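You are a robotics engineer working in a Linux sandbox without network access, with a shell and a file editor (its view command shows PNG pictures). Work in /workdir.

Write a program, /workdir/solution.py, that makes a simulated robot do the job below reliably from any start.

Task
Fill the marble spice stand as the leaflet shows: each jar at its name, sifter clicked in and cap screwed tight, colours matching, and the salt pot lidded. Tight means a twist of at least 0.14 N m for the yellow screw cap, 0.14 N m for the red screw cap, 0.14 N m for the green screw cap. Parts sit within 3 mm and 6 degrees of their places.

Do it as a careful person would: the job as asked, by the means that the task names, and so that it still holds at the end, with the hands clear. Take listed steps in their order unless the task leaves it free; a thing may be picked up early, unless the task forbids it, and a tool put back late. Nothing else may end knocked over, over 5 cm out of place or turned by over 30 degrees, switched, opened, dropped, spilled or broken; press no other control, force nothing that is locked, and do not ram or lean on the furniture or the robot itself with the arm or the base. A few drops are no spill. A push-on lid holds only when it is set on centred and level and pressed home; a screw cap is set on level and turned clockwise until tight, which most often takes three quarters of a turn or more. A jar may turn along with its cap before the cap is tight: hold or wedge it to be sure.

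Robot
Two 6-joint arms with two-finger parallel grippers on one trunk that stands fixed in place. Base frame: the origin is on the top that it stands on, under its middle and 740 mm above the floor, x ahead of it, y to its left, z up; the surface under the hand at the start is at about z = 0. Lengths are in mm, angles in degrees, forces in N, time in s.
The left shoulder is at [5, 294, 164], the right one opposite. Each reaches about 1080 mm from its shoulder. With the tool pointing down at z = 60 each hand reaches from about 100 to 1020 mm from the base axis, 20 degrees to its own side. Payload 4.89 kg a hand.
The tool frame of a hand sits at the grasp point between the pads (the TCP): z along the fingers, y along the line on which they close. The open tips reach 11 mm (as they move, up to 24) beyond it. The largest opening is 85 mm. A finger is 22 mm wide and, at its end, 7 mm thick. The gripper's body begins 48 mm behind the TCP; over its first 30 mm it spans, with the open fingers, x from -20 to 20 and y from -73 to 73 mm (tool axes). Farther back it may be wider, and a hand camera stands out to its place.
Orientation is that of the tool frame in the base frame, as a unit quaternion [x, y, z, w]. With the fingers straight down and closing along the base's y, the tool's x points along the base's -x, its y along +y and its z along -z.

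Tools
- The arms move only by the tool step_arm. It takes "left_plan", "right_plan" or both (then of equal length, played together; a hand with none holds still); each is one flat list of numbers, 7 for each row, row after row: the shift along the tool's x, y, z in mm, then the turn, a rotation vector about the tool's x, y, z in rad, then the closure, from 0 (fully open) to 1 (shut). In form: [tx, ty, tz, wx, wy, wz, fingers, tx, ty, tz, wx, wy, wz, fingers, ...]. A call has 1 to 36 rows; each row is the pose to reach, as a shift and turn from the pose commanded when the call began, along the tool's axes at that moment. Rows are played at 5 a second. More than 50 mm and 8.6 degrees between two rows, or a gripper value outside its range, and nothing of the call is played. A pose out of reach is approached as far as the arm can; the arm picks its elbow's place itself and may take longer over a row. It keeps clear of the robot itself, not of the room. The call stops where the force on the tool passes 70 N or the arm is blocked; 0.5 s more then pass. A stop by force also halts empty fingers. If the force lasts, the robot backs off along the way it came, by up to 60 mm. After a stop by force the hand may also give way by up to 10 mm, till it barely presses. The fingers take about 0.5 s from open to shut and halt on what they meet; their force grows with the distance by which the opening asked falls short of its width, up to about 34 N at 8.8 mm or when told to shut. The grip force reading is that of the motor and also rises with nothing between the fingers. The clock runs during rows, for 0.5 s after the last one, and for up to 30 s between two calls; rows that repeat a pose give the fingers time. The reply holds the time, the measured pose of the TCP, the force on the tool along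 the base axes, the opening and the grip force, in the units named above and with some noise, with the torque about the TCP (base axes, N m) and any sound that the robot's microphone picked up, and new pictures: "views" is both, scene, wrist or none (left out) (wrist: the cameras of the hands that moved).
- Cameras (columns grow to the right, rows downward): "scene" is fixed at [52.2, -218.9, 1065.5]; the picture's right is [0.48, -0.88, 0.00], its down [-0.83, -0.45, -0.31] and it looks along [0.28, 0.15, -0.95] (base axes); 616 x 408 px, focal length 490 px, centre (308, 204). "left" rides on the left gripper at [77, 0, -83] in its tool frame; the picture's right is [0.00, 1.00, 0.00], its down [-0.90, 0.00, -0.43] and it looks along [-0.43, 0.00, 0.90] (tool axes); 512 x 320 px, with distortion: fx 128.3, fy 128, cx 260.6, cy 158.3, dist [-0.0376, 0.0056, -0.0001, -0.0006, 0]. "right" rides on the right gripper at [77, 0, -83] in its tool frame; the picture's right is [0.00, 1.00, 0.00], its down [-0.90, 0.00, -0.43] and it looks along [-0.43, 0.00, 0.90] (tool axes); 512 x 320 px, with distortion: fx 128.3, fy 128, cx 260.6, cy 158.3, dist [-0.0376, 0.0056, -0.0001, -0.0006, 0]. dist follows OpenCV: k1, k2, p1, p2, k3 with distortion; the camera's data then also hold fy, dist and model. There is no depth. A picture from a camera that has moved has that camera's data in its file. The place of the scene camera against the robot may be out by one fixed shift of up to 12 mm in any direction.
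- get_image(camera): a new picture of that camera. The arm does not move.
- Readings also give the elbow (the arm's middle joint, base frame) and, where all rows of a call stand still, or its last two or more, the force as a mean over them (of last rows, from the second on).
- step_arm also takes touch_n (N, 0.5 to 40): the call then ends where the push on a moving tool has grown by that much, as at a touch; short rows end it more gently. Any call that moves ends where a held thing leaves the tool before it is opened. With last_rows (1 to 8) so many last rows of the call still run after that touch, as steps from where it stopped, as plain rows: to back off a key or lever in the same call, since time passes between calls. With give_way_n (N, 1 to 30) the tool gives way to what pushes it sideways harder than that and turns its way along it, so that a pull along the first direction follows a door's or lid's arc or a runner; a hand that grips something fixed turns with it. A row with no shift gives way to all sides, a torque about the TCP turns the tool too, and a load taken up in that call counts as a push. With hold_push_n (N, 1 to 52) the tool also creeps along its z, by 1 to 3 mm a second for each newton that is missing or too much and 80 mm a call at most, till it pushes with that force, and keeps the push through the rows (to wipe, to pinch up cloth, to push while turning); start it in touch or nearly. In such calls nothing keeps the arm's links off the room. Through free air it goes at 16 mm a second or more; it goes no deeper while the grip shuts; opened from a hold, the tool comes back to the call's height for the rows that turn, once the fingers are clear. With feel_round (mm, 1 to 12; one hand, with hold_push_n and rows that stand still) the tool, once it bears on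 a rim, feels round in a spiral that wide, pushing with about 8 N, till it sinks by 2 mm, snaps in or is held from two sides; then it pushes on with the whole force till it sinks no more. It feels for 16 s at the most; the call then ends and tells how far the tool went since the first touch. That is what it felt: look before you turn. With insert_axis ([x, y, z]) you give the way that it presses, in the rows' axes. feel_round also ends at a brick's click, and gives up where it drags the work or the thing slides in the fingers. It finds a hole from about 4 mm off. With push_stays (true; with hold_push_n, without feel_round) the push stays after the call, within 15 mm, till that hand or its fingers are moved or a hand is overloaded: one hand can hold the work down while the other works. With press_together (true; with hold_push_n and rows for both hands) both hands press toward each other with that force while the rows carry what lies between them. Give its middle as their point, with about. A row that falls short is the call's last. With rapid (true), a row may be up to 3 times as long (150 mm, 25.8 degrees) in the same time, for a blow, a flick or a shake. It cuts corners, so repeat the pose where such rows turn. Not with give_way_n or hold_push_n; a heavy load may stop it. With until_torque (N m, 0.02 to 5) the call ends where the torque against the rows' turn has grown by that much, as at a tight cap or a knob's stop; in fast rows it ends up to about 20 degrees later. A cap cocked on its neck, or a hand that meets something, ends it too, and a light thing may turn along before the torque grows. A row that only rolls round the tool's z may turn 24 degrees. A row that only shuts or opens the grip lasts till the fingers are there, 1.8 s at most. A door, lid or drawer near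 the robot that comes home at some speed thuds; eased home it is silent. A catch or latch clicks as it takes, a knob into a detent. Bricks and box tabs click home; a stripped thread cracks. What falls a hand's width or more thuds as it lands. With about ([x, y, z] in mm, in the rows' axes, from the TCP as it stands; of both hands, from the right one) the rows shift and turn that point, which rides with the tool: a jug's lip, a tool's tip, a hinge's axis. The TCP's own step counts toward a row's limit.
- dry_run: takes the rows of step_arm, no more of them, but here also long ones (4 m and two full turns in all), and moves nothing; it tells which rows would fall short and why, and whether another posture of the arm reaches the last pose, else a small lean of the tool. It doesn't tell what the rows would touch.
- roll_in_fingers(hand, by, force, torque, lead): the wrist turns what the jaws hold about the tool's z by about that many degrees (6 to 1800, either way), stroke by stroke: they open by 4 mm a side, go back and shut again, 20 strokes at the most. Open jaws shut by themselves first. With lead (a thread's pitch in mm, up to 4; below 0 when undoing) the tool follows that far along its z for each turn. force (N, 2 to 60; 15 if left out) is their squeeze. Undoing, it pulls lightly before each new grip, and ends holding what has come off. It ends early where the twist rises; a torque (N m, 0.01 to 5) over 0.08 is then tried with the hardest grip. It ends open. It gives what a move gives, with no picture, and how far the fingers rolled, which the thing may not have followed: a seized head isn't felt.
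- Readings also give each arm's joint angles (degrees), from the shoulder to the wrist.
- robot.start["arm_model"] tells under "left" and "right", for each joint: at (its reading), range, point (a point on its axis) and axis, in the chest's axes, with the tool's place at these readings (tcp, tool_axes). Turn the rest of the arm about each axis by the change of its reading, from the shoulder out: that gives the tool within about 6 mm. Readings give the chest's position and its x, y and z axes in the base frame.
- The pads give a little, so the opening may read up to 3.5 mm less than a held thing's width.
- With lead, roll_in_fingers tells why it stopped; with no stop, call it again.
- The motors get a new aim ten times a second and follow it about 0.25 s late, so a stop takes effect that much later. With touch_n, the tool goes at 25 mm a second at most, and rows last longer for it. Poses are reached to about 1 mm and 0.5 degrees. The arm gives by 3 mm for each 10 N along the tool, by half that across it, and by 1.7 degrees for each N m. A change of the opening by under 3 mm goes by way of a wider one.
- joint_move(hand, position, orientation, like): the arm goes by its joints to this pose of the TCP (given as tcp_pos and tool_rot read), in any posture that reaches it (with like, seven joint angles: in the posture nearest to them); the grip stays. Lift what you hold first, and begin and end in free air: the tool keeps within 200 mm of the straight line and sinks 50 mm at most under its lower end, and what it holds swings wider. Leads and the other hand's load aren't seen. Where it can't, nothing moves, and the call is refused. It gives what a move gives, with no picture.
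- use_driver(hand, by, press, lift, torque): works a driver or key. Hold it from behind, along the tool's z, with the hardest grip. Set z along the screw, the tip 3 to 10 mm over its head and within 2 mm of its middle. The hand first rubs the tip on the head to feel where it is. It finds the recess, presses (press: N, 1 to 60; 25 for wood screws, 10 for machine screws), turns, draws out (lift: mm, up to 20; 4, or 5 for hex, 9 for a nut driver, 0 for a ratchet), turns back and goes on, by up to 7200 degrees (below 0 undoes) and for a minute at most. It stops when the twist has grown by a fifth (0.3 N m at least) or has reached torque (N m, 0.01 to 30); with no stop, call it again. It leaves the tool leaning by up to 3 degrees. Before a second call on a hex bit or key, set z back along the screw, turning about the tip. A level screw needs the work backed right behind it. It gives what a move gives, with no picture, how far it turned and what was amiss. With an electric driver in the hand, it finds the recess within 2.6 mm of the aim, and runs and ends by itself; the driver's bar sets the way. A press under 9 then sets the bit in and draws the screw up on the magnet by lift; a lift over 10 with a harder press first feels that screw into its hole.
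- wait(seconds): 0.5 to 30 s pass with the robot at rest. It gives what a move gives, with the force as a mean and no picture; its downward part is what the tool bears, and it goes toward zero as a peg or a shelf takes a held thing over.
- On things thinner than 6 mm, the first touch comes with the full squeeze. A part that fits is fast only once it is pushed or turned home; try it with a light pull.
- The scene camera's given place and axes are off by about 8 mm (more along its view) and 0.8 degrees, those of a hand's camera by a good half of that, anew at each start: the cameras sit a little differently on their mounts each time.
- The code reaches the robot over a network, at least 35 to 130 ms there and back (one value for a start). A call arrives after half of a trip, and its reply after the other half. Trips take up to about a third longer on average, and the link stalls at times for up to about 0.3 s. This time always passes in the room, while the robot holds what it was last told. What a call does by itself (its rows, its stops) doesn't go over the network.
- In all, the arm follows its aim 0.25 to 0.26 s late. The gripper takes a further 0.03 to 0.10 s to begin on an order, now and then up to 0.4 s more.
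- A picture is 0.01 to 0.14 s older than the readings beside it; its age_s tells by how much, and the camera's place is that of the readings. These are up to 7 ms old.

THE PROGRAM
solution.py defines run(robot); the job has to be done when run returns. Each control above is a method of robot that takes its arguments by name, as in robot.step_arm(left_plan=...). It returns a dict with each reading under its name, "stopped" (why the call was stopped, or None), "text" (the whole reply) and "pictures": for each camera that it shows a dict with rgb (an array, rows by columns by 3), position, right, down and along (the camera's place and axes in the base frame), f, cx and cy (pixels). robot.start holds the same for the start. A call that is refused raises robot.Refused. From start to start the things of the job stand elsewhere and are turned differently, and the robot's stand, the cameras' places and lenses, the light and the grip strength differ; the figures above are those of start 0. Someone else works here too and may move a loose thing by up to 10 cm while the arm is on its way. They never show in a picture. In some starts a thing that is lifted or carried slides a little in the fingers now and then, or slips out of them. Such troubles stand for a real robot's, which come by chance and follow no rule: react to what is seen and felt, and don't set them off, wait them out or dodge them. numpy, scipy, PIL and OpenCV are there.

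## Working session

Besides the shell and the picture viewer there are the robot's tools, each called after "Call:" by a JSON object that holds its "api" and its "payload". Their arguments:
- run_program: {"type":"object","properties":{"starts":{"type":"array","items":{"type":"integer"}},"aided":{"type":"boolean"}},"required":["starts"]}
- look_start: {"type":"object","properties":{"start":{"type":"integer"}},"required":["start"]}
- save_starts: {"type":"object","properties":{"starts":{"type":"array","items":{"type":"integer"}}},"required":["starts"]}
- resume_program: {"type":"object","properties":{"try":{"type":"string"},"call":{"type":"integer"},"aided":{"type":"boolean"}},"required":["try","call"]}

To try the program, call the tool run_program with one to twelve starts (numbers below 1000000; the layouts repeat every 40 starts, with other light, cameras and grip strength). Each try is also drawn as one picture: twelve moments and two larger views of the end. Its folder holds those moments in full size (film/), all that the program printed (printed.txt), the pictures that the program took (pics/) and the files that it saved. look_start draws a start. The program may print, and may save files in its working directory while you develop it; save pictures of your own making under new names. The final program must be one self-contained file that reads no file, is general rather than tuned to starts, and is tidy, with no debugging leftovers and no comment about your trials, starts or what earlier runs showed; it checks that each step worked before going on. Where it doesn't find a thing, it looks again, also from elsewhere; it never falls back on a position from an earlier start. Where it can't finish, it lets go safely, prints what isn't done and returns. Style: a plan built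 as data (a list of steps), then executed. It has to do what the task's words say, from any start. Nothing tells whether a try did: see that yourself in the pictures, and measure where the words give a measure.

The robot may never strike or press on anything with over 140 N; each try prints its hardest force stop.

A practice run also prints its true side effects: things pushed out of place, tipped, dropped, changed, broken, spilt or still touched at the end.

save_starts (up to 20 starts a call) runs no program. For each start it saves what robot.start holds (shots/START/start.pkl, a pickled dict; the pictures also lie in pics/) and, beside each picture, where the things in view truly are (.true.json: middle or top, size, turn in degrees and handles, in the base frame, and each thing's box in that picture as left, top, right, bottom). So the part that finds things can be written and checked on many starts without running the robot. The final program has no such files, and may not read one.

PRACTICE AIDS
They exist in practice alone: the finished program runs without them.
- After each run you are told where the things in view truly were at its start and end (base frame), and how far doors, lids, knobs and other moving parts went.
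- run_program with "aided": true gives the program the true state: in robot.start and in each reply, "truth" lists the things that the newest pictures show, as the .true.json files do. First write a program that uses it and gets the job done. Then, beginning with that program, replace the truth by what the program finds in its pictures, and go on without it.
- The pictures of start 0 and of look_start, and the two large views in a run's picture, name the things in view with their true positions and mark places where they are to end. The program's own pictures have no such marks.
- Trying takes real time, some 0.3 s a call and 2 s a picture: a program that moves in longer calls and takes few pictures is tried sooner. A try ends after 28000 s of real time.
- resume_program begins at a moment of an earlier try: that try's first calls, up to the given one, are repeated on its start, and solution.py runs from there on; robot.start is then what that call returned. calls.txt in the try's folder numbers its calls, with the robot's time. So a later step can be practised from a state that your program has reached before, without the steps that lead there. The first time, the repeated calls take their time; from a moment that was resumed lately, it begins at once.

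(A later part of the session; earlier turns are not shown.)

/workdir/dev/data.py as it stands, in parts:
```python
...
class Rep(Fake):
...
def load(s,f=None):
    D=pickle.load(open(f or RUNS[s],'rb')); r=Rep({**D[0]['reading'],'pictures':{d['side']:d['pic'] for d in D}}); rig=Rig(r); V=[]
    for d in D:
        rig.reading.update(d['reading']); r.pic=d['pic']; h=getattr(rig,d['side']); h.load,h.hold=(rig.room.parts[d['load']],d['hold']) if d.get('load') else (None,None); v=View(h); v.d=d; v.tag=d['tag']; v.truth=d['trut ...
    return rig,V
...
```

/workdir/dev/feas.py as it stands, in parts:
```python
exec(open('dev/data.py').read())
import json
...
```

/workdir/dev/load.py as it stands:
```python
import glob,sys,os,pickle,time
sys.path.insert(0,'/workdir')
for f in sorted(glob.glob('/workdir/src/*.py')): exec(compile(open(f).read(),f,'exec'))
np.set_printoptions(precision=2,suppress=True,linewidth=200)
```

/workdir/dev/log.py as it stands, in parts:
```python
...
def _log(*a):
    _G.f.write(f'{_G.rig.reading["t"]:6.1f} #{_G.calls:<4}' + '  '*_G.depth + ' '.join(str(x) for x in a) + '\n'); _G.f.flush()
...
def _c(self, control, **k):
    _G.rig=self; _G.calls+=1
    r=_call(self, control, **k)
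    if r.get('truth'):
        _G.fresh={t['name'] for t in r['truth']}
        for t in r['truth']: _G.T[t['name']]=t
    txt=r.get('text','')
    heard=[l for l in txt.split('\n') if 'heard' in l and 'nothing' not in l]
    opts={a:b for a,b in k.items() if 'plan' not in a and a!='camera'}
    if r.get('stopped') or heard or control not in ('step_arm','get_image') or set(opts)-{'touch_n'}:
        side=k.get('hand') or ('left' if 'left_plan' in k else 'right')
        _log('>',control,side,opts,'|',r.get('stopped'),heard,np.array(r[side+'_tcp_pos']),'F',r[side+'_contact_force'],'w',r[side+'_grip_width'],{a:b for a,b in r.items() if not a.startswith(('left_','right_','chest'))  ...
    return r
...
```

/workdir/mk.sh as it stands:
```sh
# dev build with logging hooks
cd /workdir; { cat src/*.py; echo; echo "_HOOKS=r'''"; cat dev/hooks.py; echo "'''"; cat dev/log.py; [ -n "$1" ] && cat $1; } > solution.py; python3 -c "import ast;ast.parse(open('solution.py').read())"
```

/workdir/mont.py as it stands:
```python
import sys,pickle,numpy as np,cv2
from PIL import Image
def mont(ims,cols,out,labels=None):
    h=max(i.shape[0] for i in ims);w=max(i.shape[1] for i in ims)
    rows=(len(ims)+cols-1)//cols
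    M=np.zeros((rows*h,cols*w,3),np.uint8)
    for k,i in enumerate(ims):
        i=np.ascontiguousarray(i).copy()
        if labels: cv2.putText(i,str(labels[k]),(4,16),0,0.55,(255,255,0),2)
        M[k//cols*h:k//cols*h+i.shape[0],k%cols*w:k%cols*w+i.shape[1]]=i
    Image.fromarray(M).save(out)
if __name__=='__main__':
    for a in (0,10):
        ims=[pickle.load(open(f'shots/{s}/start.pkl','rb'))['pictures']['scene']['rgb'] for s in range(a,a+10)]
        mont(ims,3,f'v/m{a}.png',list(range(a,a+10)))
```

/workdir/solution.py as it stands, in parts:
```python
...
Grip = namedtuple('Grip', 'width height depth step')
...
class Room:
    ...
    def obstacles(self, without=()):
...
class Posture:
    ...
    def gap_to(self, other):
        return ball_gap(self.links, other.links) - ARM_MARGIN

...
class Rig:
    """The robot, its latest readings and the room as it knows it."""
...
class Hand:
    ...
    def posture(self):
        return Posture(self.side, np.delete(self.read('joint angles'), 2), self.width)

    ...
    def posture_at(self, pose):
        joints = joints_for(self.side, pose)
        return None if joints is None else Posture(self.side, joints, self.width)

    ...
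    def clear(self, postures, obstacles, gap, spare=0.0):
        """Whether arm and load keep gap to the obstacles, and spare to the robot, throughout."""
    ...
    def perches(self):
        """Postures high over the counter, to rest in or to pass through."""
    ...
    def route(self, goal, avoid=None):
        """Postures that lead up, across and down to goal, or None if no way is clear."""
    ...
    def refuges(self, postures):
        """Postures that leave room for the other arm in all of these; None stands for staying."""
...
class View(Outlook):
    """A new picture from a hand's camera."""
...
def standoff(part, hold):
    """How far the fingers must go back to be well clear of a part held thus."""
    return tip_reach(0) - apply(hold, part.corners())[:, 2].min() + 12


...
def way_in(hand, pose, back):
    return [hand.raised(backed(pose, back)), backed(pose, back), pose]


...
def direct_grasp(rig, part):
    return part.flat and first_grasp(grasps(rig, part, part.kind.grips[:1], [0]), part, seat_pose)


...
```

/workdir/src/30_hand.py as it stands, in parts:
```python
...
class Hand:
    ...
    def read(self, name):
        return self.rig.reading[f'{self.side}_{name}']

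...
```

```bash
cd /workdir && cut -c1-260 runs/015_start0/log.txt | head -120
```

```text
  60.8 #38  get_bearings v15 stand err [-0.2 -0.4] 0.2
        turmeric jar: [223.  187.7  52. ] flat True err [ 0.  -0.3  0. ] tilt 0.0/0 dyaw -0.8
        paprika jar: [406.5 250.1  52. ] flat True err [-0.5  0.1  0. ] tilt 0.0/0 dyaw -0.3
        parsley jar: [350.7 338.2  44. ] flat True err [-0.3  0.2  0. ] tilt 0.0/0 dyaw -0.2
        yellow sifter: [ 188.8 -426.5    5. ] flat True err [-0.2 -0.5 -0. ] tilt 0.0/0
        red sifter: [ 304.  -458.6   13. ] flat True err [ 0.  -0.6 -0. ] tilt 0.0/0
        green sifter: [ 245.6 -289.    13. ] flat True err [-0.4 -0.  -0. ] tilt 0.0/0
        yellow cap: [ 392.6 -456.    18. ] flat True err [-0.4 -0.  -0. ] tilt 0.0/0
        red cap: [ 364.7 -302.4   18. ] flat True err [-0.3 -0.4  0. ] tilt 0.0/0
        green cap: [ 364.3 -372.2   18. ] flat True err [-0.7 -0.2  0. ] tilt 0.0/0
        salt pot: [423.6 103.5  32.6] flat False err [ 0.6 -0.5  0.6] tilt 14.1/14
        salt pot lid: [ 469.9 -383.1   22. ] flat True err [-1.1 -0.1  0. ] tilt 0.0/0
  60.8 #38  carry_out =========== turmeric jar
  98.0 #44    inspect v18 True [223.2 187.5  52. ] flat True err [ 0.2 -0.5 -0. ] tilt 0.0/0 dyaw 0.0
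  98.0 #44    pick left grip 44 open 68 lean 0 tooltilt 0 yaw -49
 104.2 #48      track_part v19 turmeric jar agreed 0.86 moved [0.1 0.1 0. ] err [ 0.3 -0.4  0. ] tilt 0.0/0 dyaw 0.1
 116.2 #56    pick v19 done w 44.2
 123.0 #59    track_stand v20 True stand err [-0.7 -0.7] 0.2
 123.0 #59    check_hold v20 None err [-0.3  0.3 -0.1] tilt 0.5/0 dyaw -0.1
 135.8 #65    > step_arm left {'touch_n': 7} | stopped in row 13 (left hand): the force on the tool changed by as much as was asked; the commanded pose now lies on the row's line, as far along as the tool got [] [335.4  48.1  77.2] F [0.1, 0.5, -0.1] w 44.2 {"
 137.6 #66    release v20 [335.4  48.   77.2]
 140.3 #69    track_stand v21 True stand err [-0.4 -0.8] 0.2
 140.3 #69    track_part v21 turmeric jar agreed 0.97 moved [0.3 0.  0. ] err [ 0.6 -0.3  0. ] tilt 0.0/0 dyaw 0.1
 140.3 #69  carry_out =========== paprika jar
 147.9 #75    inspect v24 True [406.9 250.3  52. ] flat True err [-0.1  0.3 -0. ] tilt 0.0/0 dyaw 0.2
 147.9 #75    pick left grip 44 open 68 lean 0 tooltilt 0 yaw -6
 154.7 #79      track_part v25 paprika jar agreed 0.97 moved [ 0. -0. -0.] err [-0.1  0.3 -0. ] tilt 0.0/0 dyaw -0.2
 167.7 #88    pick v25 done w 44.1
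 171.5 #90    track_stand v26 True stand err [-0.6 -0.7] 0.2
 171.5 #90    check_hold v26 None err [-0.6 -0.4 -0. ] tilt 0.7/1 dyaw 0.4
 181.9 #94    > step_arm left {'touch_n': 7} | stopped in row 12 (left hand): the force on the tool changed by as much as was asked; the commanded pose now lies on the row's line, as far along as the tool got [] [335.6 -26.7  77.3] F [0.1, 1.4, 0.7] w 44.1 {"l
 183.3 #95    release v26 [335.6 -26.7  77.3]
 186.1 #98    track_stand v27 True stand err [-0.2 -0.8] 0.2
 186.1 #98    track_part v27 paprika jar agreed 0.90 moved [-0.1  0.3  0. ] err [0.5 0.  0. ] tilt 0.0/0 dyaw 0.2
 186.1 #98  carry_out =========== parsley jar
 194.5 #104   inspect v30 True [350.8 338.1  44. ] flat True err [-0.2  0.1 -0. ] tilt 0.0/0 dyaw 0.2
 194.5 #104   pick left grip 44 open 68 lean 0 tooltilt 0 yaw -24
 201.3 #108     track_part v31 parsley jar agreed 0.99 moved [ 0.2 -0.2 -0. ] err [ 0.  -0.1 -0. ] tilt 0.0/0 dyaw -0.0
 213.3 #116   pick v31 done w 43.9
 217.4 #118   track_stand v32 True stand err [ 0.  -0.7] 0.2
 217.4 #118   check_hold v32 None err [ 0.6 -0.9 -0.7] tilt 0.2/0 dyaw -0.7
 231.0 #125   track_stand v33 True stand err [-0.1 -0.5] 0.2
 231.0 #125   check_hold v33 None err [ 0.6  0.  -0.3] tilt 0.4/0 dyaw -0.3
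 244.5 #132   > step_arm left {'touch_n': 7} | stopped in row 13 (left hand): the force on the tool changed by as much as was asked; the commanded pose now lies on the row's line, as far along as the tool got [] [ 336.1 -103.1   77.5] F [-0.6, -0.1, 1.0] w 43.
 245.9 #133   release v33 [ 336.1 -103.1   77.4]
 248.6 #136   track_stand v34 True stand err [-0.2 -1.1] 0.2
 248.6 #136   track_part v34 parsley jar agreed 0.98 moved [-0.3 -0.9  0. ] err [-0.4 -0.5  0. ] tilt 0.0/0 dyaw 0.2
 248.6 #136 carry_out =========== yellow sifter
 261.6 #144   inspect v37 True [ 188.7 -425.8    5. ] flat True err [-0.3  0.2  0. ] tilt 0.0/0
 261.6 #144   pick right grip 36 open 60 lean 40 tooltilt 40 yaw -1
 272.6 #148     track_part v38 yellow sifter agreed 1.00 moved [ 0.3 -0.3 -0. ] err [-0.  -0.1 -0. ] tilt 0.0/0
 282.8 #156   pick v38 done w 35.7
 282.8 #156   set_down 
 282.8 #157     check_hold v39 None err [0.  0.  0.3] tilt 0.0/0
 294.8 #160     > step_arm right {'touch_n': 3} | stopped in row 9 (right hand): the force on the tool changed by as much as was asked; the commanded pose now lies on the row's line, as far along as the tool got [] [ 214.5 -190.1   26.8] F [-0.3, 0.6, 1.5] w 3
 296.2 #161     release v39 [ 214.5 -190.2   26.7]
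 305.7 #168   inspect v42 True [ 219.  -198.8    5. ] flat True err [ 0.   0.2 -0. ] tilt 0.0/0
 305.7 #168   pick right grip 36 open 60 lean 0 tooltilt 0 yaw 62
 314.7 #172     track_part v43 yellow sifter agreed 0.93 moved [0.2 0.4 0. ] err [0.3 0.6 0. ] tilt 0.0/0
 322.5 #178   pick v43 done w 36.1
 328.3 #181   track_stand v44 True stand err [-0.8 -0.6] 0.2
 328.3 #181   check_hold v44 None err [ 0.3  0.4 -0.3] tilt 0.6/1
 328.3 #181   track_part v44 turmeric jar agreed 1.00 moved [-0.2  0.2  0. ] err [-0.1  0.1  0. ] tilt 0.0/0 dyaw 0.2
 334.1 #185   > step_arm right {'touch_n': 7} | stopped in row 6 (right hand): the force on the tool changed by as much as was asked; the commanded pose now lies on the row's line, as far along as the tool got [] [334.6  46.8 124.3] F [-0.1, 0.2, 0.5] w 36.1 {
 335.5 #186   release v44 [334.6  46.9 124.3]
 342.1 #190   > step_arm right {'touch_n': 15} | stopped in row 13 (right hand): the force on the tool changed by as much as was asked; the commanded pose now lies on the row's line, as far along as the tool got ['heard: snap'] [333.8  48.5 129.1] F [0.8, 0.0,
 343.2 #191   press v44 0.0364679693566643
 343.2 #191 carry_out =========== red sifter
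 350.9 #197   inspect v47 True [ 304.2 -458.2   13. ] flat True err [ 0.2 -0.2 -0. ] tilt 0.0/0
 350.9 #197   pick right grip 36 open 60 lean 0 tooltilt 0 yaw -5
 359.4 #201     track_part v48 red sifter agreed 1.00 moved [ 0.3  0.4 -0. ] err [ 0.6  0.2 -0. ] tilt 0.0/0
 367.2 #207   pick v48 done w 35.6
 371.5 #209   track_stand v49 True stand err [-0.7 -0.5] 0.2
 371.5 #209   check_hold v49 None err [ 0.4 -0.  -0.8] tilt 0.4/1
 371.5 #209   track_part v49 paprika jar agreed 1.00 moved [-0.1  0.1  0. ] err [-0.1  0.4  0. ] tilt 0.0/0 dyaw 0.2
 378.3 #214   > step_arm right {'touch_n': 7} | stopped in row 6 (right hand): the force on the tool changed by as much as was asked; the commanded pose now lies on the row's line, as far along as the tool got [] [334.9 -25.1 124.8] F [0.2, -0.8, 1.9] w 35.6 {
 379.9 #215   release v49 [334.9 -25.1 124.8]
 387.5 #220   > step_arm right {'touch_n': 15} | stopped in row 13 (right hand): the force on the tool changed by as much as was asked; the commanded pose now lies on the row's line, as far along as the tool got ['heard: snap'] [336.  -27.2 129.2] F [0.0, 0.0,
 388.7 #221   press v49 0.1364679693566586
 388.7 #221 carry_out =========== green sifter
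 394.9 #227   inspect v52 True [ 245.6 -288.7   13. ] flat True err [-0.4  0.3 -0. ] tilt 0.0/0
 394.9 #227   pick left grip 36 open 60 lean 0 tooltilt 0 yaw -76
 409.7 #232     track_part v53 green sifter agreed 1.00 moved [ 0.8 -0.4 -0. ] err [ 0.4 -0.1 -0. ] tilt 0.0/0
 418.6 #239   pick v53 done w 35.6
 420.8 #241   track_stand v54 True stand err [ 0.2 -0.7] 0.2
 420.8 #241   check_hold v54 None err [ 0.6 -0.1  0.2] tilt 0.0/0
 420.8 #241   track_part v54 parsley jar agreed 0.97 moved [0.1 0.  0. ] err [ 0.  -0.1  0. ] tilt 0.0/0 dyaw 0.2
 426.6 #245   > step_arm left {'touch_n': 7} | stopped in row 6 (left hand): the force on the tool changed by as much as was asked; the commanded pose now lies on the row's line, as far along as the tool got [] [ 336.4 -104.6  124.8] F [0.3, 0.6, 1.5] w 35.6 {
 428.0 #246   release v54 [ 336.4 -104.6  124.8]
 436.7 #252   > step_arm left {'touch_n': 15} | stopped in row 13 (left hand): the force on the tool changed by as much as was asked; the commanded pose now lies on the row's line, as far along as the tool got ['heard: snap'] [ 336.9 -104.1  129. ] F [-0.4, -0
 437.9 #253   press v54 -0.06353203064333002
 437.9 #253 carry_out =========== yellow cap
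 450.0 #260   inspect v57 True [ 393.  -456.2   18. ] flat True err [-0.  -0.2 -0. ] tilt 0.0/0
 450.0 #260   pick right grip 44 open 68 lean 0 tooltilt 0 yaw -3
 457.7 #264     track_part v58 yellow cap agreed 0.97 moved [-0.3  0.2  0. ] err [-0.3  0.   0. ] tilt 0.0/0
 465.9 #270   pick v58 done w 43.8
 470.7 #272   track_stand v59 True stand err [-0.8 -0.6] 0.2
 470.7 #272   check_hold v59 None err [0.  0.2 0.9] tilt 0.6/0
 476.7 #276   > step_arm right {'touch_n': 7} | stopped in row 7 (right hand): the force on the tool changed by as much as was asked; the commanded pose now lies on the row's line, as far along as the tool got [] [335.4  48.2 120.8] F [-0.5, -0.4, -0.9] w 43.8
 524.0 #277   > roll_in_fingers right {'hand': 'right', 'by': 900, 'force': 25, 'torque': 0.25, 'lead': 3} | the twist at the wrist rose to the torque asked for [] [335.1  48.  118. ] F [0.2, -0.8, 0.1] w 65.7 {'fingers rolled': 534.0, 'strokes': 6}
 531.0 #282   > step_arm right {'touch_n': 6} | stopped in row 9 (right hand): the force on the tool changed by as much as was asked; the commanded pose now lies on the row's line, as far along as the tool got [] [335.8  48.1 133.4] F [-1.4, 1.0, 1.1] w 0.3 {"
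 532.2 #283   press v59 -0.6635320306433243
 532.2 #283 carry_out =========== red cap
 538.9 #289   inspect v62 True [ 364.8 -302.7   18. ] flat True err [-0.2 -0.7 -0. ] tilt 0.0/0
 538.9 #289   pick right grip 44 open 68 lean 0 tooltilt 0 yaw 50
 548.1 #293     track_part v63 red cap agreed 1.00 moved [0.  0.1 0. ] err [-0.2 -0.5  0. ] tilt 0.0/0
 556.3 #299   pick v63 done w 43.7
 559.3 #301   track_stand v64 True stand err [-0.5 -0.5] 0.2
 559.3 #301   check_hold v64 None err [ 0.2 -0.  -0.3] tilt 0.1/0
 568.1 #308   > step_arm right {'touch_n': 7} | stopped in row 8 (right hand): the force on the tool changed by as much as was asked; the commanded pose now lies on the row's line, as far along as the tool got [] [334.4 -26.1 120.7] F [-0.1, 0.1, -0.1] w 43.7 
 615.5 #309   > roll_in_fingers right {'hand': 'right', 'by': 900, 'force': 25, 'torque': 0.25, 'lead': 3} | the twist at the wrist rose to the torque asked for [] [335.4 -26.9 118.6] F [-0.3, 0.6, 0.1] w 64.4 {'fingers rolled': 541.0, 'strokes': 6}
 622.6 #314   > step_arm right {'touch_n': 6} | stopped in row 10 (right hand): the force on the tool changed by as much as was asked; the commanded pose now lies on the row's line, as far along as the tool got [] [336.2 -26.9 133.3] F [0.2, -0.4, 1.4] w 0.0 {
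 623.8 #315   press v64 -0.7635320306433186
 623.8 #315 carry_out =========== green cap
 630.4 #321   inspect v67 True [ 364.4 -372.1   18. ] flat True err [-0.6 -0.1  0. ] tilt 0.0/0
 630.4 #321   pick right grip 44 open 68 lean 0 tooltilt 0 yaw 5
 637.9 #325     track_part v68 green cap agreed 0.95 moved [-0.1  0.2  0. ] err [-0.7  0.1  0. ] tilt 0.0/0
 646.3 #331   pick v68 done w 43.7
 649.1 #333   track_stand v69 True stand err [-0.3 -0.2] 0.3
 649.1 #333   check_hold v69 None err [-0.2  0.2  0.5] tilt 0.3/1
```

View /workdir/runs/015_start0/film.png

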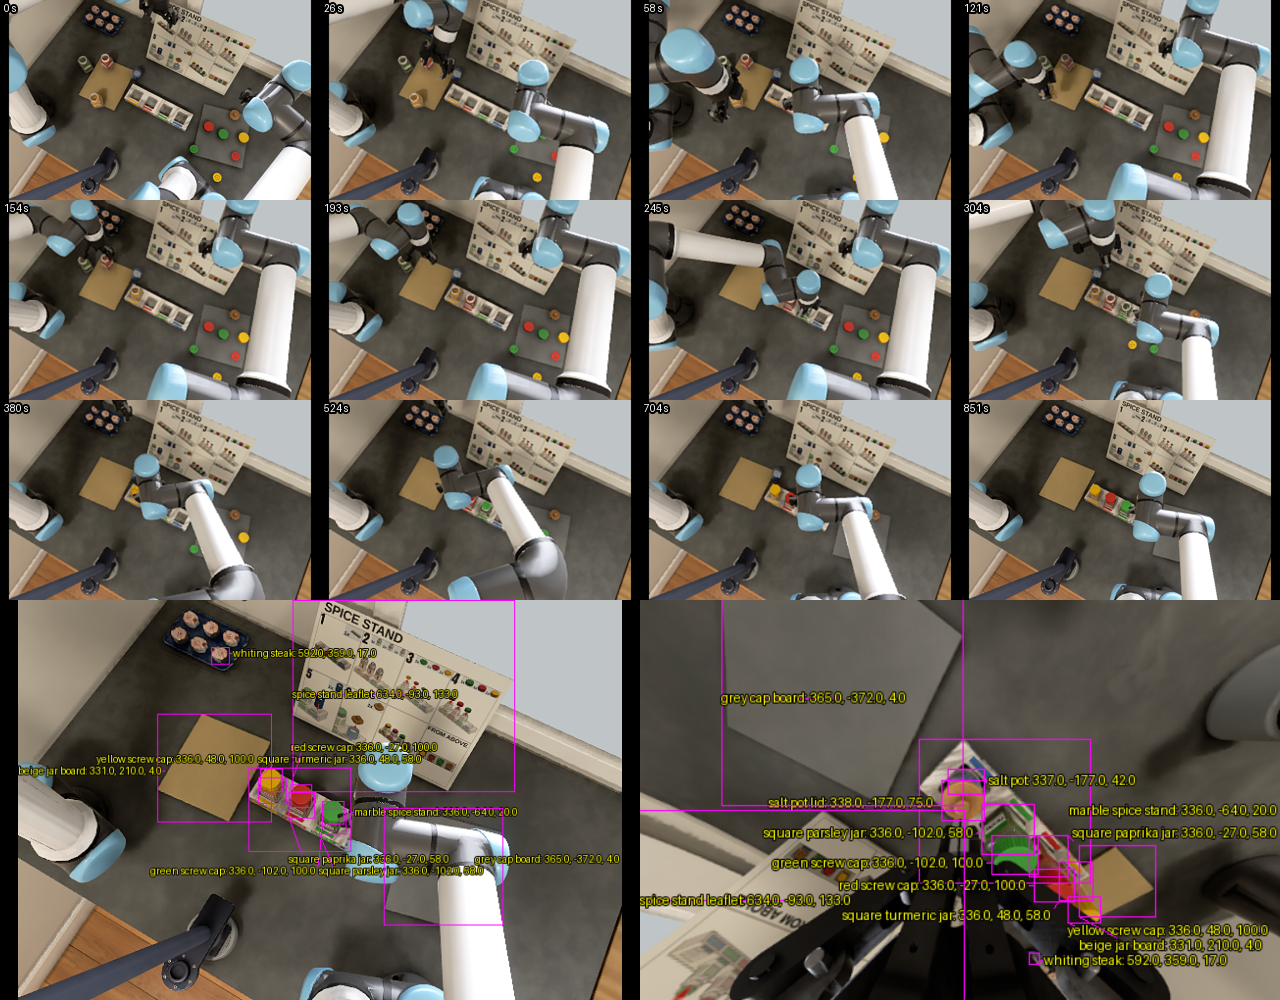

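```bash
cd /workdir && python3 - <<'EOF'
s=open('dev/log.py').read()
s=s.replace("""_log('>',control,side,opts,'|',r.get('stopped'),heard,np.array(r[side+'_tcp_pos']),'F',r[side+'_contact_force'],'w',r[side+'_grip_width'],{a:b for a,b in r.items() if not a.startswith(('left_','right_','chest')) and a not in('text','pictures','truth','t','stopped')})""",
"""st=str(r.get('stopped')); st='touch' if 'changed by as much as was asked' in st else st[:200]
        _log('>',side[0],' '.join(f'{a}={b}' for a,b in opts.items() if a!='hand'),'|',st,*heard,np.array(r[side+'_tcp_pos']),'F',np.array(r[side+'_contact_force']),'w',r[side+'_grip_width'],{a:b for a,b in r.items() if not a.startswith(('left','right','chest')) and a not in('text','pictures','truth','t','stopped','heard')} or '')""")
open('dev/log.py','w').write(s)
EOF
cat > lg.sh <<'EOF'
# lg.sh run from-pattern lines
sed -E 's/stopped in row [0-9]+ \([a-z]+ hand\): the force on the tool changed by as much as was asked[^[]*/touch /; s/\{"(left|right).*//' runs/$1/log.txt | awk -v p="$2" 'f||$0~p{f=1;print}' | head -${3:-40} | cut -c1-${4:-220}
EOF
sh lg.sh 015_start0 "== salt pot$" 40; echo; sh lg.sh 015_start4 "== salt pot$" 50; echo; sh lg.sh 015_start1 "== parsley jar" 12; sh lg.sh 015_start0 "== salt pot$" 40 2000 | grep -m1 feel_round; grep -m1 'touch_n' runs/015_start0/log.txt
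```

```text
 712.1 #344 carry_out =========== salt pot
 720.8 #351   inspect v72 True [423.9 103.   32. ] flat False err [ 0.9 -1.  -0. ] tilt 12.9/14
 720.8 #351   pick left grip 44 open 68 lean 0 tooltilt 13 yaw -111
 733.1 #355     track_part v73 salt pot agreed 0.91 moved [0.2 0.4 1.2] err [ 1.1 -0.6  1.2] tilt 12.9/14
 740.8 #360   pick v73 done w 43.6
 740.8 #360   set_down 
 740.8 #361     check_hold v74 None err [ 0.2 -0.9  0.2] tilt 12.7/14
 752.5 #364     > step_arm left {'touch_n': 3} | touch [] [399.4 200.9  62.7] F [-0.8, -0.4, 1.7] w 43.6 
 753.9 #365     release v74 [399.4 200.9  62.7]
 761.4 #372   inspect v77 True [399.1 200.6  35.5] flat True err [ 0.1 -0.4 -0.5] tilt 0.0/0
 761.4 #372   pick left grip 44 open 68 lean 0 tooltilt 0 yaw -30
 768.1 #376     track_part v78 salt pot agreed 0.87 moved [-0.2  0.3  0. ] err [-0.2 -0.1 -0.5] tilt 0.0/0
 776.6 #382   pick v78 done w 43.7
 782.5 #385   track_stand v79 True stand err [-0.3 -0.3] 0.2
 782.5 #385   check_hold v79 None err [-0.6  0.2  0.3] tilt 0.4/0
 795.5 #391   > step_arm left {'touch_n': 7} | touch [] [ 337.  -176.3   66.6] F [0.4, -0.4, -0.1] w 43.7 
 796.9 #392   release v79 [ 336.9 -176.3   66.6]
 799.6 #395   track_stand v80 True stand err [-0.1 -1. ] 0.2
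 799.6 #395   track_part v80 salt pot agreed 0.60 moved [0.8 0.3 0. ] err [ 0.  -1.2 -0.5] tilt 0.0/0
 799.6 #395 carry_out =========== salt pot lid
 813.1 #402   inspect v83 True [ 470.6 -382.9   22. ] flat True err [-0.4  0.1  0. ] tilt 0.0/0
 813.1 #402   pick right grip 18 open 42 lean 0 tooltilt 0 yaw 6
 820.7 #406     track_part v84 salt pot lid agreed 0.90 moved [-0.4  0.2  0. ] err [-0.8  0.3  0. ] tilt 0.0/0
 830.7 #414   pick v84 done w 17.6
 833.3 #416   track_stand v85 True stand err [-0.3 -0.4] 0.3
 833.3 #416   check_hold v85 None err [-0.6 -0.6  0.1] tilt 0.5/0
 833.3 #416   track_part v85 salt pot agreed 0.69 moved [0.2 0.1 0. ] err [ 0.2 -0.5 -0.5] tilt 0.0/0
 840.5 #420   > step_arm right {'touch_n': 7} | touch [] [ 337.8 -177.6  101.4] F [0.5, 0.2, 1.2] w 17.6 
 842.0 #421   release v85 [ 337.8 -177.6  101.3]
 850.0 #426   > step_arm right {'touch_n': 30} | touch [] [ 337.9 -176.3  112.6] F [1.4, 0.3, 2.9] w 0.0 
 851.3 #427   press v85 -0.4635320306433357
 851.3 #427 END cpu 119 views 86

 718.4 #358 carry_out =========== salt pot
 726.8 #365   inspect v73 True [350.7 228.4  35.5] flat True err [ 0.7 -0.6 -0.5] tilt 0.0/0
 726.8 #365   pick left grip 44 open 68 lean 0 tooltilt 0 yaw -54
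 734.0 #369     track_part v74 salt pot agreed 0.92 moved [ 0.3 -0.2  0. ] err [ 0.9 -0.8 -0.5] tilt 0.0/0
 741.5 #374     > step_arm left {} | stopped in row 6 (left hand): the held thing left the tool; the commanded pose is now the measured one [] [349.  227.5 176.4] F [0.6, -1.1, 0.3] w 0.0 
 741.5 #374     TROUBLE in pick : the salt pot has left the fingers
 741.5 #374   recover 
 747.3 #380   inspect v77 True [351.  229.7  35.5] flat True err [ 0.  -0.3 -0.5] tilt 0.0/0
 747.3 #380   pick left grip 44 open 68 lean 0 tooltilt 0 yaw 34
 757.6 #384     track_part v78 salt pot agreed 0.78 moved [0.1 0.8 0. ] err [ 0.1  0.5 -0.5] tilt 0.0/0
 766.1 #390   pick v78 done w 43.6
 772.2 #393   track_stand v79 True stand err [0.3 0.1] 0.2
 772.2 #393   check_hold v79 None err [ 0.  -0.4 -0. ] tilt 0.4/0
 784.4 #400   > step_arm left {'touch_n': 7} | touch [] [373.5 -90.5  67.4] F [0.5, -1.0, 0.6] w 43.6 
 785.8 #401   release v79 [373.5 -90.5  67.4]
 788.4 #404   track_stand v80 True stand err [0.6 0.3] 0.2
 788.4 #404   track_part v80 salt pot agreed 0.61 moved [-0.7  0.6 -0. ] err [ 0.6 -0.6 -0.5] tilt 0.0/0
 788.4 #404 carry_out =========== salt pot lid
 798.7 #411   inspect v83 True [ 456.  -251.8   22. ] flat True err [-0.   0.2 -0. ] tilt 0.0/0
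 798.7 #411   pick right grip 18 open 42 lean 0 tooltilt 0 yaw 24
 806.1 #415     track_part v84 salt pot lid agreed 0.98 moved [-0.  0.  0.] err [-0.   0.3  0. ] tilt 0.0/0
 815.7 #423   pick v84 done w 17.6
 818.0 #425   track_stand v85 True stand err [-0.3  0.6] 0.4
 818.0 #425   check_hold v85 None err [ 0.6 -0.1 -0.7] tilt 0.7/1
 818.0 #425   track_part v85 salt pot agreed 0.70 moved [0.2 0.2 0. ] err [ 0.3  0.  -0.5] tilt 0.0/0
 827.2 #431   > step_arm right {'touch_n': 7} | touch [] [373.2 -89.2 101.9] F [-0.1, -0.4, 0.4] w 17.6 
 828.6 #432   release v85 [373.2 -89.2 101.9]
 835.6 #436   > step_arm right {'touch_n': 30} | touch [] [373.5 -88.1 112.9] F [-0.2, 0.8, 2.8] w 0.0 
 836.8 #437   press v85 -0.16353203064335275
 836.8 #437 END cpu 118 views 86

 190.0 #95  carry_out =========== parsley jar
 198.0 #101   inspect v30 True [189.2 351.6  44. ] flat True err [ 0.2  0.6 -0. ] tilt 0.0/0 dyaw -0.2
 198.0 #101   pick right grip 44 open 68 lean 0 tooltilt 0 yaw 119
 203.2 #102     TROUBLE in pick : the left arm cannot get out of the way
 203.2 #102   recover 
 209.0 #108   inspect v33 True [189.2 351.6  44. ] flat True err [ 0.2  0.6 -0. ] tilt 0.0/0 dyaw -0.2
 209.0 #108   pick right grip 44 open 68 lean 0 tooltilt 0 yaw 119
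 213.9 #109     TROUBLE in pick : the left arm cannot get out of the way
 213.9 #109   recover 
 220.1 #115   inspect v36 True [189.3 351.5  44. ] flat True err [0.3 0.5 0. ] tilt 0.0/0 dyaw -0.0
 220.1 #115   pick right grip 44 open 68 lean 0 tooltilt 0 yaw 119
 225.9 #116     TROUBLE in pick : the left arm cannot get out of the way
 135.8 #65    > step_arm left {'touch_n': 7} | stopped in row 13 (left hand): the force on the tool changed by as much as was asked; the commanded pose now lies on the row's line, as far along as the tool got [] [335.4  48.1  77.2] F [0.1, 0.5, -0.1] w 44.2 {"left joints allow a turn about the tool's z of": [120.0, -220.0], 'stopped in row 13 (left hand)': "the force on the tool changed by as much as was asked; the commanded pose now lies on the row's line, as far along as the tool got"}
```

```bash
cd /workdir && ls -l --time-style=full-iso runs/015_start0/{solution.py,log.txt,film.png} runs/015_start1/log.txt | cut -c30-; cat >> dev/data.py <<'EOF'
def replay(run,i=None):
    """rig + views of a logged run; room and parts as they were at view i"""
    D=pickle.load(open(f'/workdir/runs/{run}/data.pkl','rb'))
    for d in D: d['pic']['rgb']=cv2.imdecode(d['pic']['rgb'],1)
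    r=Rep({**D[0]['reading'],'pictures':{d['side']:d['pic'] for d in D}}); rig=Rig(r); V=[]; room=rig.room
    def at(d):
        rig.reading.update(d['reading']); r.st.update(d['reading']); r.pic=d['pic']; h=getattr(rig,d['side'])
        for g in rig.hands: g.width=g.opening=min(g.read('grip_width'),85); g.load=None
        h.load,h.hold=(room.parts[d['load']],d['hold']) if d.get('load') else (None,None); h.grip=d['grip'] and Grip(*d['grip']); return h
    for d in D:
        h=at(d); v=View(h); v.d=d; v.tag=d['tag']; v.truth=d['truth']; V.append(v)
    for h in rig.hands: h.mount[:]=[d['mount'] for d in D if d['side']==h.side][-1]
    def goto(i):
        d=D[i]; h=at(d); vars(room).update(d['room'])
        for n,(p,f,t) in d['parts'].items(): q=room.parts[n]; q.pose,q.flat,q.fitted=p,f,t
        return h
    rig.goto=goto
    if i is not None: goto(i)
    return rig,V
EOF
cat > /tmp/m.py <<'EOF'
exec(open('dev/data.py').read())
rig,V=replay('015_start1',30); room=rig.room; p=room.parts['parsley jar']; p.flat=True
print(room.left_wall, rig.left.posture.joints, rig.right.posture.joints)
g=direct_grasp(rig,p); h=g.hand; print(h.side,g.pose[:3,3]); h.width=68
top,before,pose=way_in(h,g.pose,standoff(p,g.hold)); way=h.route(top); print(len(way))
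W=way+[h.posture_at(before),h.posture_at(pose)]*3
print(len(rig.left.refuges(W)), [ (q.tool[:3,3],q.joints) for q in rig.left.refuges(W[-6:])])
for q in rig.left.perches(): print(q.tool[:3,3],q.joints.round(),round(min(w.gap_to(q) for w in W)),round(min(w.gap_to(q) for w in W[-6:])),rig.left.clear([q],room.obstacles(),12))
EOF
python3 /tmp/m.py
```

```text
480 1970-01-01 00:00:00.000000000 +0000 runs/015_start0/film.png
995 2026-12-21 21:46:23.464988755 +0000 runs/015_start0/log.txt
032 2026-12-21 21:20:10.317707197 +0000 runs/015_start0/solution.py
193 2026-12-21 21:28:09.187172070 +0000 runs/015_start1/log.txt
690 [  9.2 -50.5 148.   97.4  89.8 -19. ] [ 79.4 -17.1  93.5  76.3  90.2 -20.6]
right [188.64 351.54  62.98]
86
0 [(array([394.25,  21.66, 300.  ]), array([ 35.07,   1.79,  95.07,  96.86,  90.  , -14.93])), (array([394.25,  21.66, 420.  ]), array([ 35.07,   2.34,  76.87,  79.21,  90.  , -14.93])), (array([ -5.99,  45.77, 420.  ]), array([ 79.35, -17.17,  93.61,  76.43,  90.  , -20.65]))]
[440. 420. 300.] [-21. -19. 112.  94.  90. -21.] -87 -76 True
[404.4  259.41 300.  ] [  4. -19. 112.  94.  90. -21.] -31 -31 True
[404.4  580.59 300.  ] [-46. -19. 112.  94.  90. -21.] -117 -101 True
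[304.26 128.9  300.  ] [ 29. -19. 112.  94.  90. -21.] -80 -65 True
[304.26 711.1  300.  ] [-71. -19. 112.  94.  90. -21.] -130 -124 False
[158.35  52.95 300.  ] [ 54. -19. 112.  94.  90. -21.] -110 -67 True
[ -5.99  45.77 300.  ] [ 79. -19. 112.  94.  90. -21.] -111 -3 False
[580. 420. 300.] [-15.   2.  95.  97.  90. -15.] -100 -66 True
[531.28 200.24 300.  ] [ 10.   2.  95.  97.  90. -15.] -56 -22 True
[531.28 639.76 300.  ] [-40.   2.  95.  97.  90. -15.] -124 -108 False
[394.25  21.66 300.  ] [ 35.   2.  95.  97.  90. -15.] -35 6 True
[194.59 -82.28 300.  ] [ 60.   2.  95.  97.  90. -15.] -110 -91 True
[-30.3 -92.1 300. ] [ 85.   2.  95.  97.  90. -15.] -109 -83 True
[440. 420. 420.] [-21. -17.  94.  76.  90. -21.] -89 -76 True
[404.4  259.41 420.  ] [  4. -17.  94.  76.  90. -21.] -32 -31 True
[404.4  580.59 420.  ] [-46. -17.  94.  76.  90. -21.] -118 -101 True
[304.26 128.9  420.  ] [ 29. -17.  94.  76.  90. -21.] -59 -49 True
[304.26 711.1  420.  ] [-71. -17.  94.  76.  90. -21.] -129 -123 False
[158.35  52.95 420.  ] [ 54. -17.  94.  76.  90. -21.] -106 -64 True
[ -5.99  45.77 420.  ] [ 79. -17.  94.  76.  90. -21.] -98 3 True
[580. 420. 420.] [-15.   2.  77.  79.  90. -15.] -101 -68 True
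[531.28 200.24 420.  ] [ 10.   2.  77.  79.  90. -15.] -57 -22 True
[531.28 639.76 420.  ] [-40.   2.  77.  79.  90. -15.] -125 -108 False
[394.25  21.66 420.  ] [ 35.   2.  77.  79.  90. -15.] 0 6 True
[194.59 -82.28 420.  ] [ 60.   2.  77.  79.  90. -15.] -88 -88 True
[-30.3 -92.1 420. ] [ 85.   2.  77.  79.  90. -15.] -106 -103 True
```

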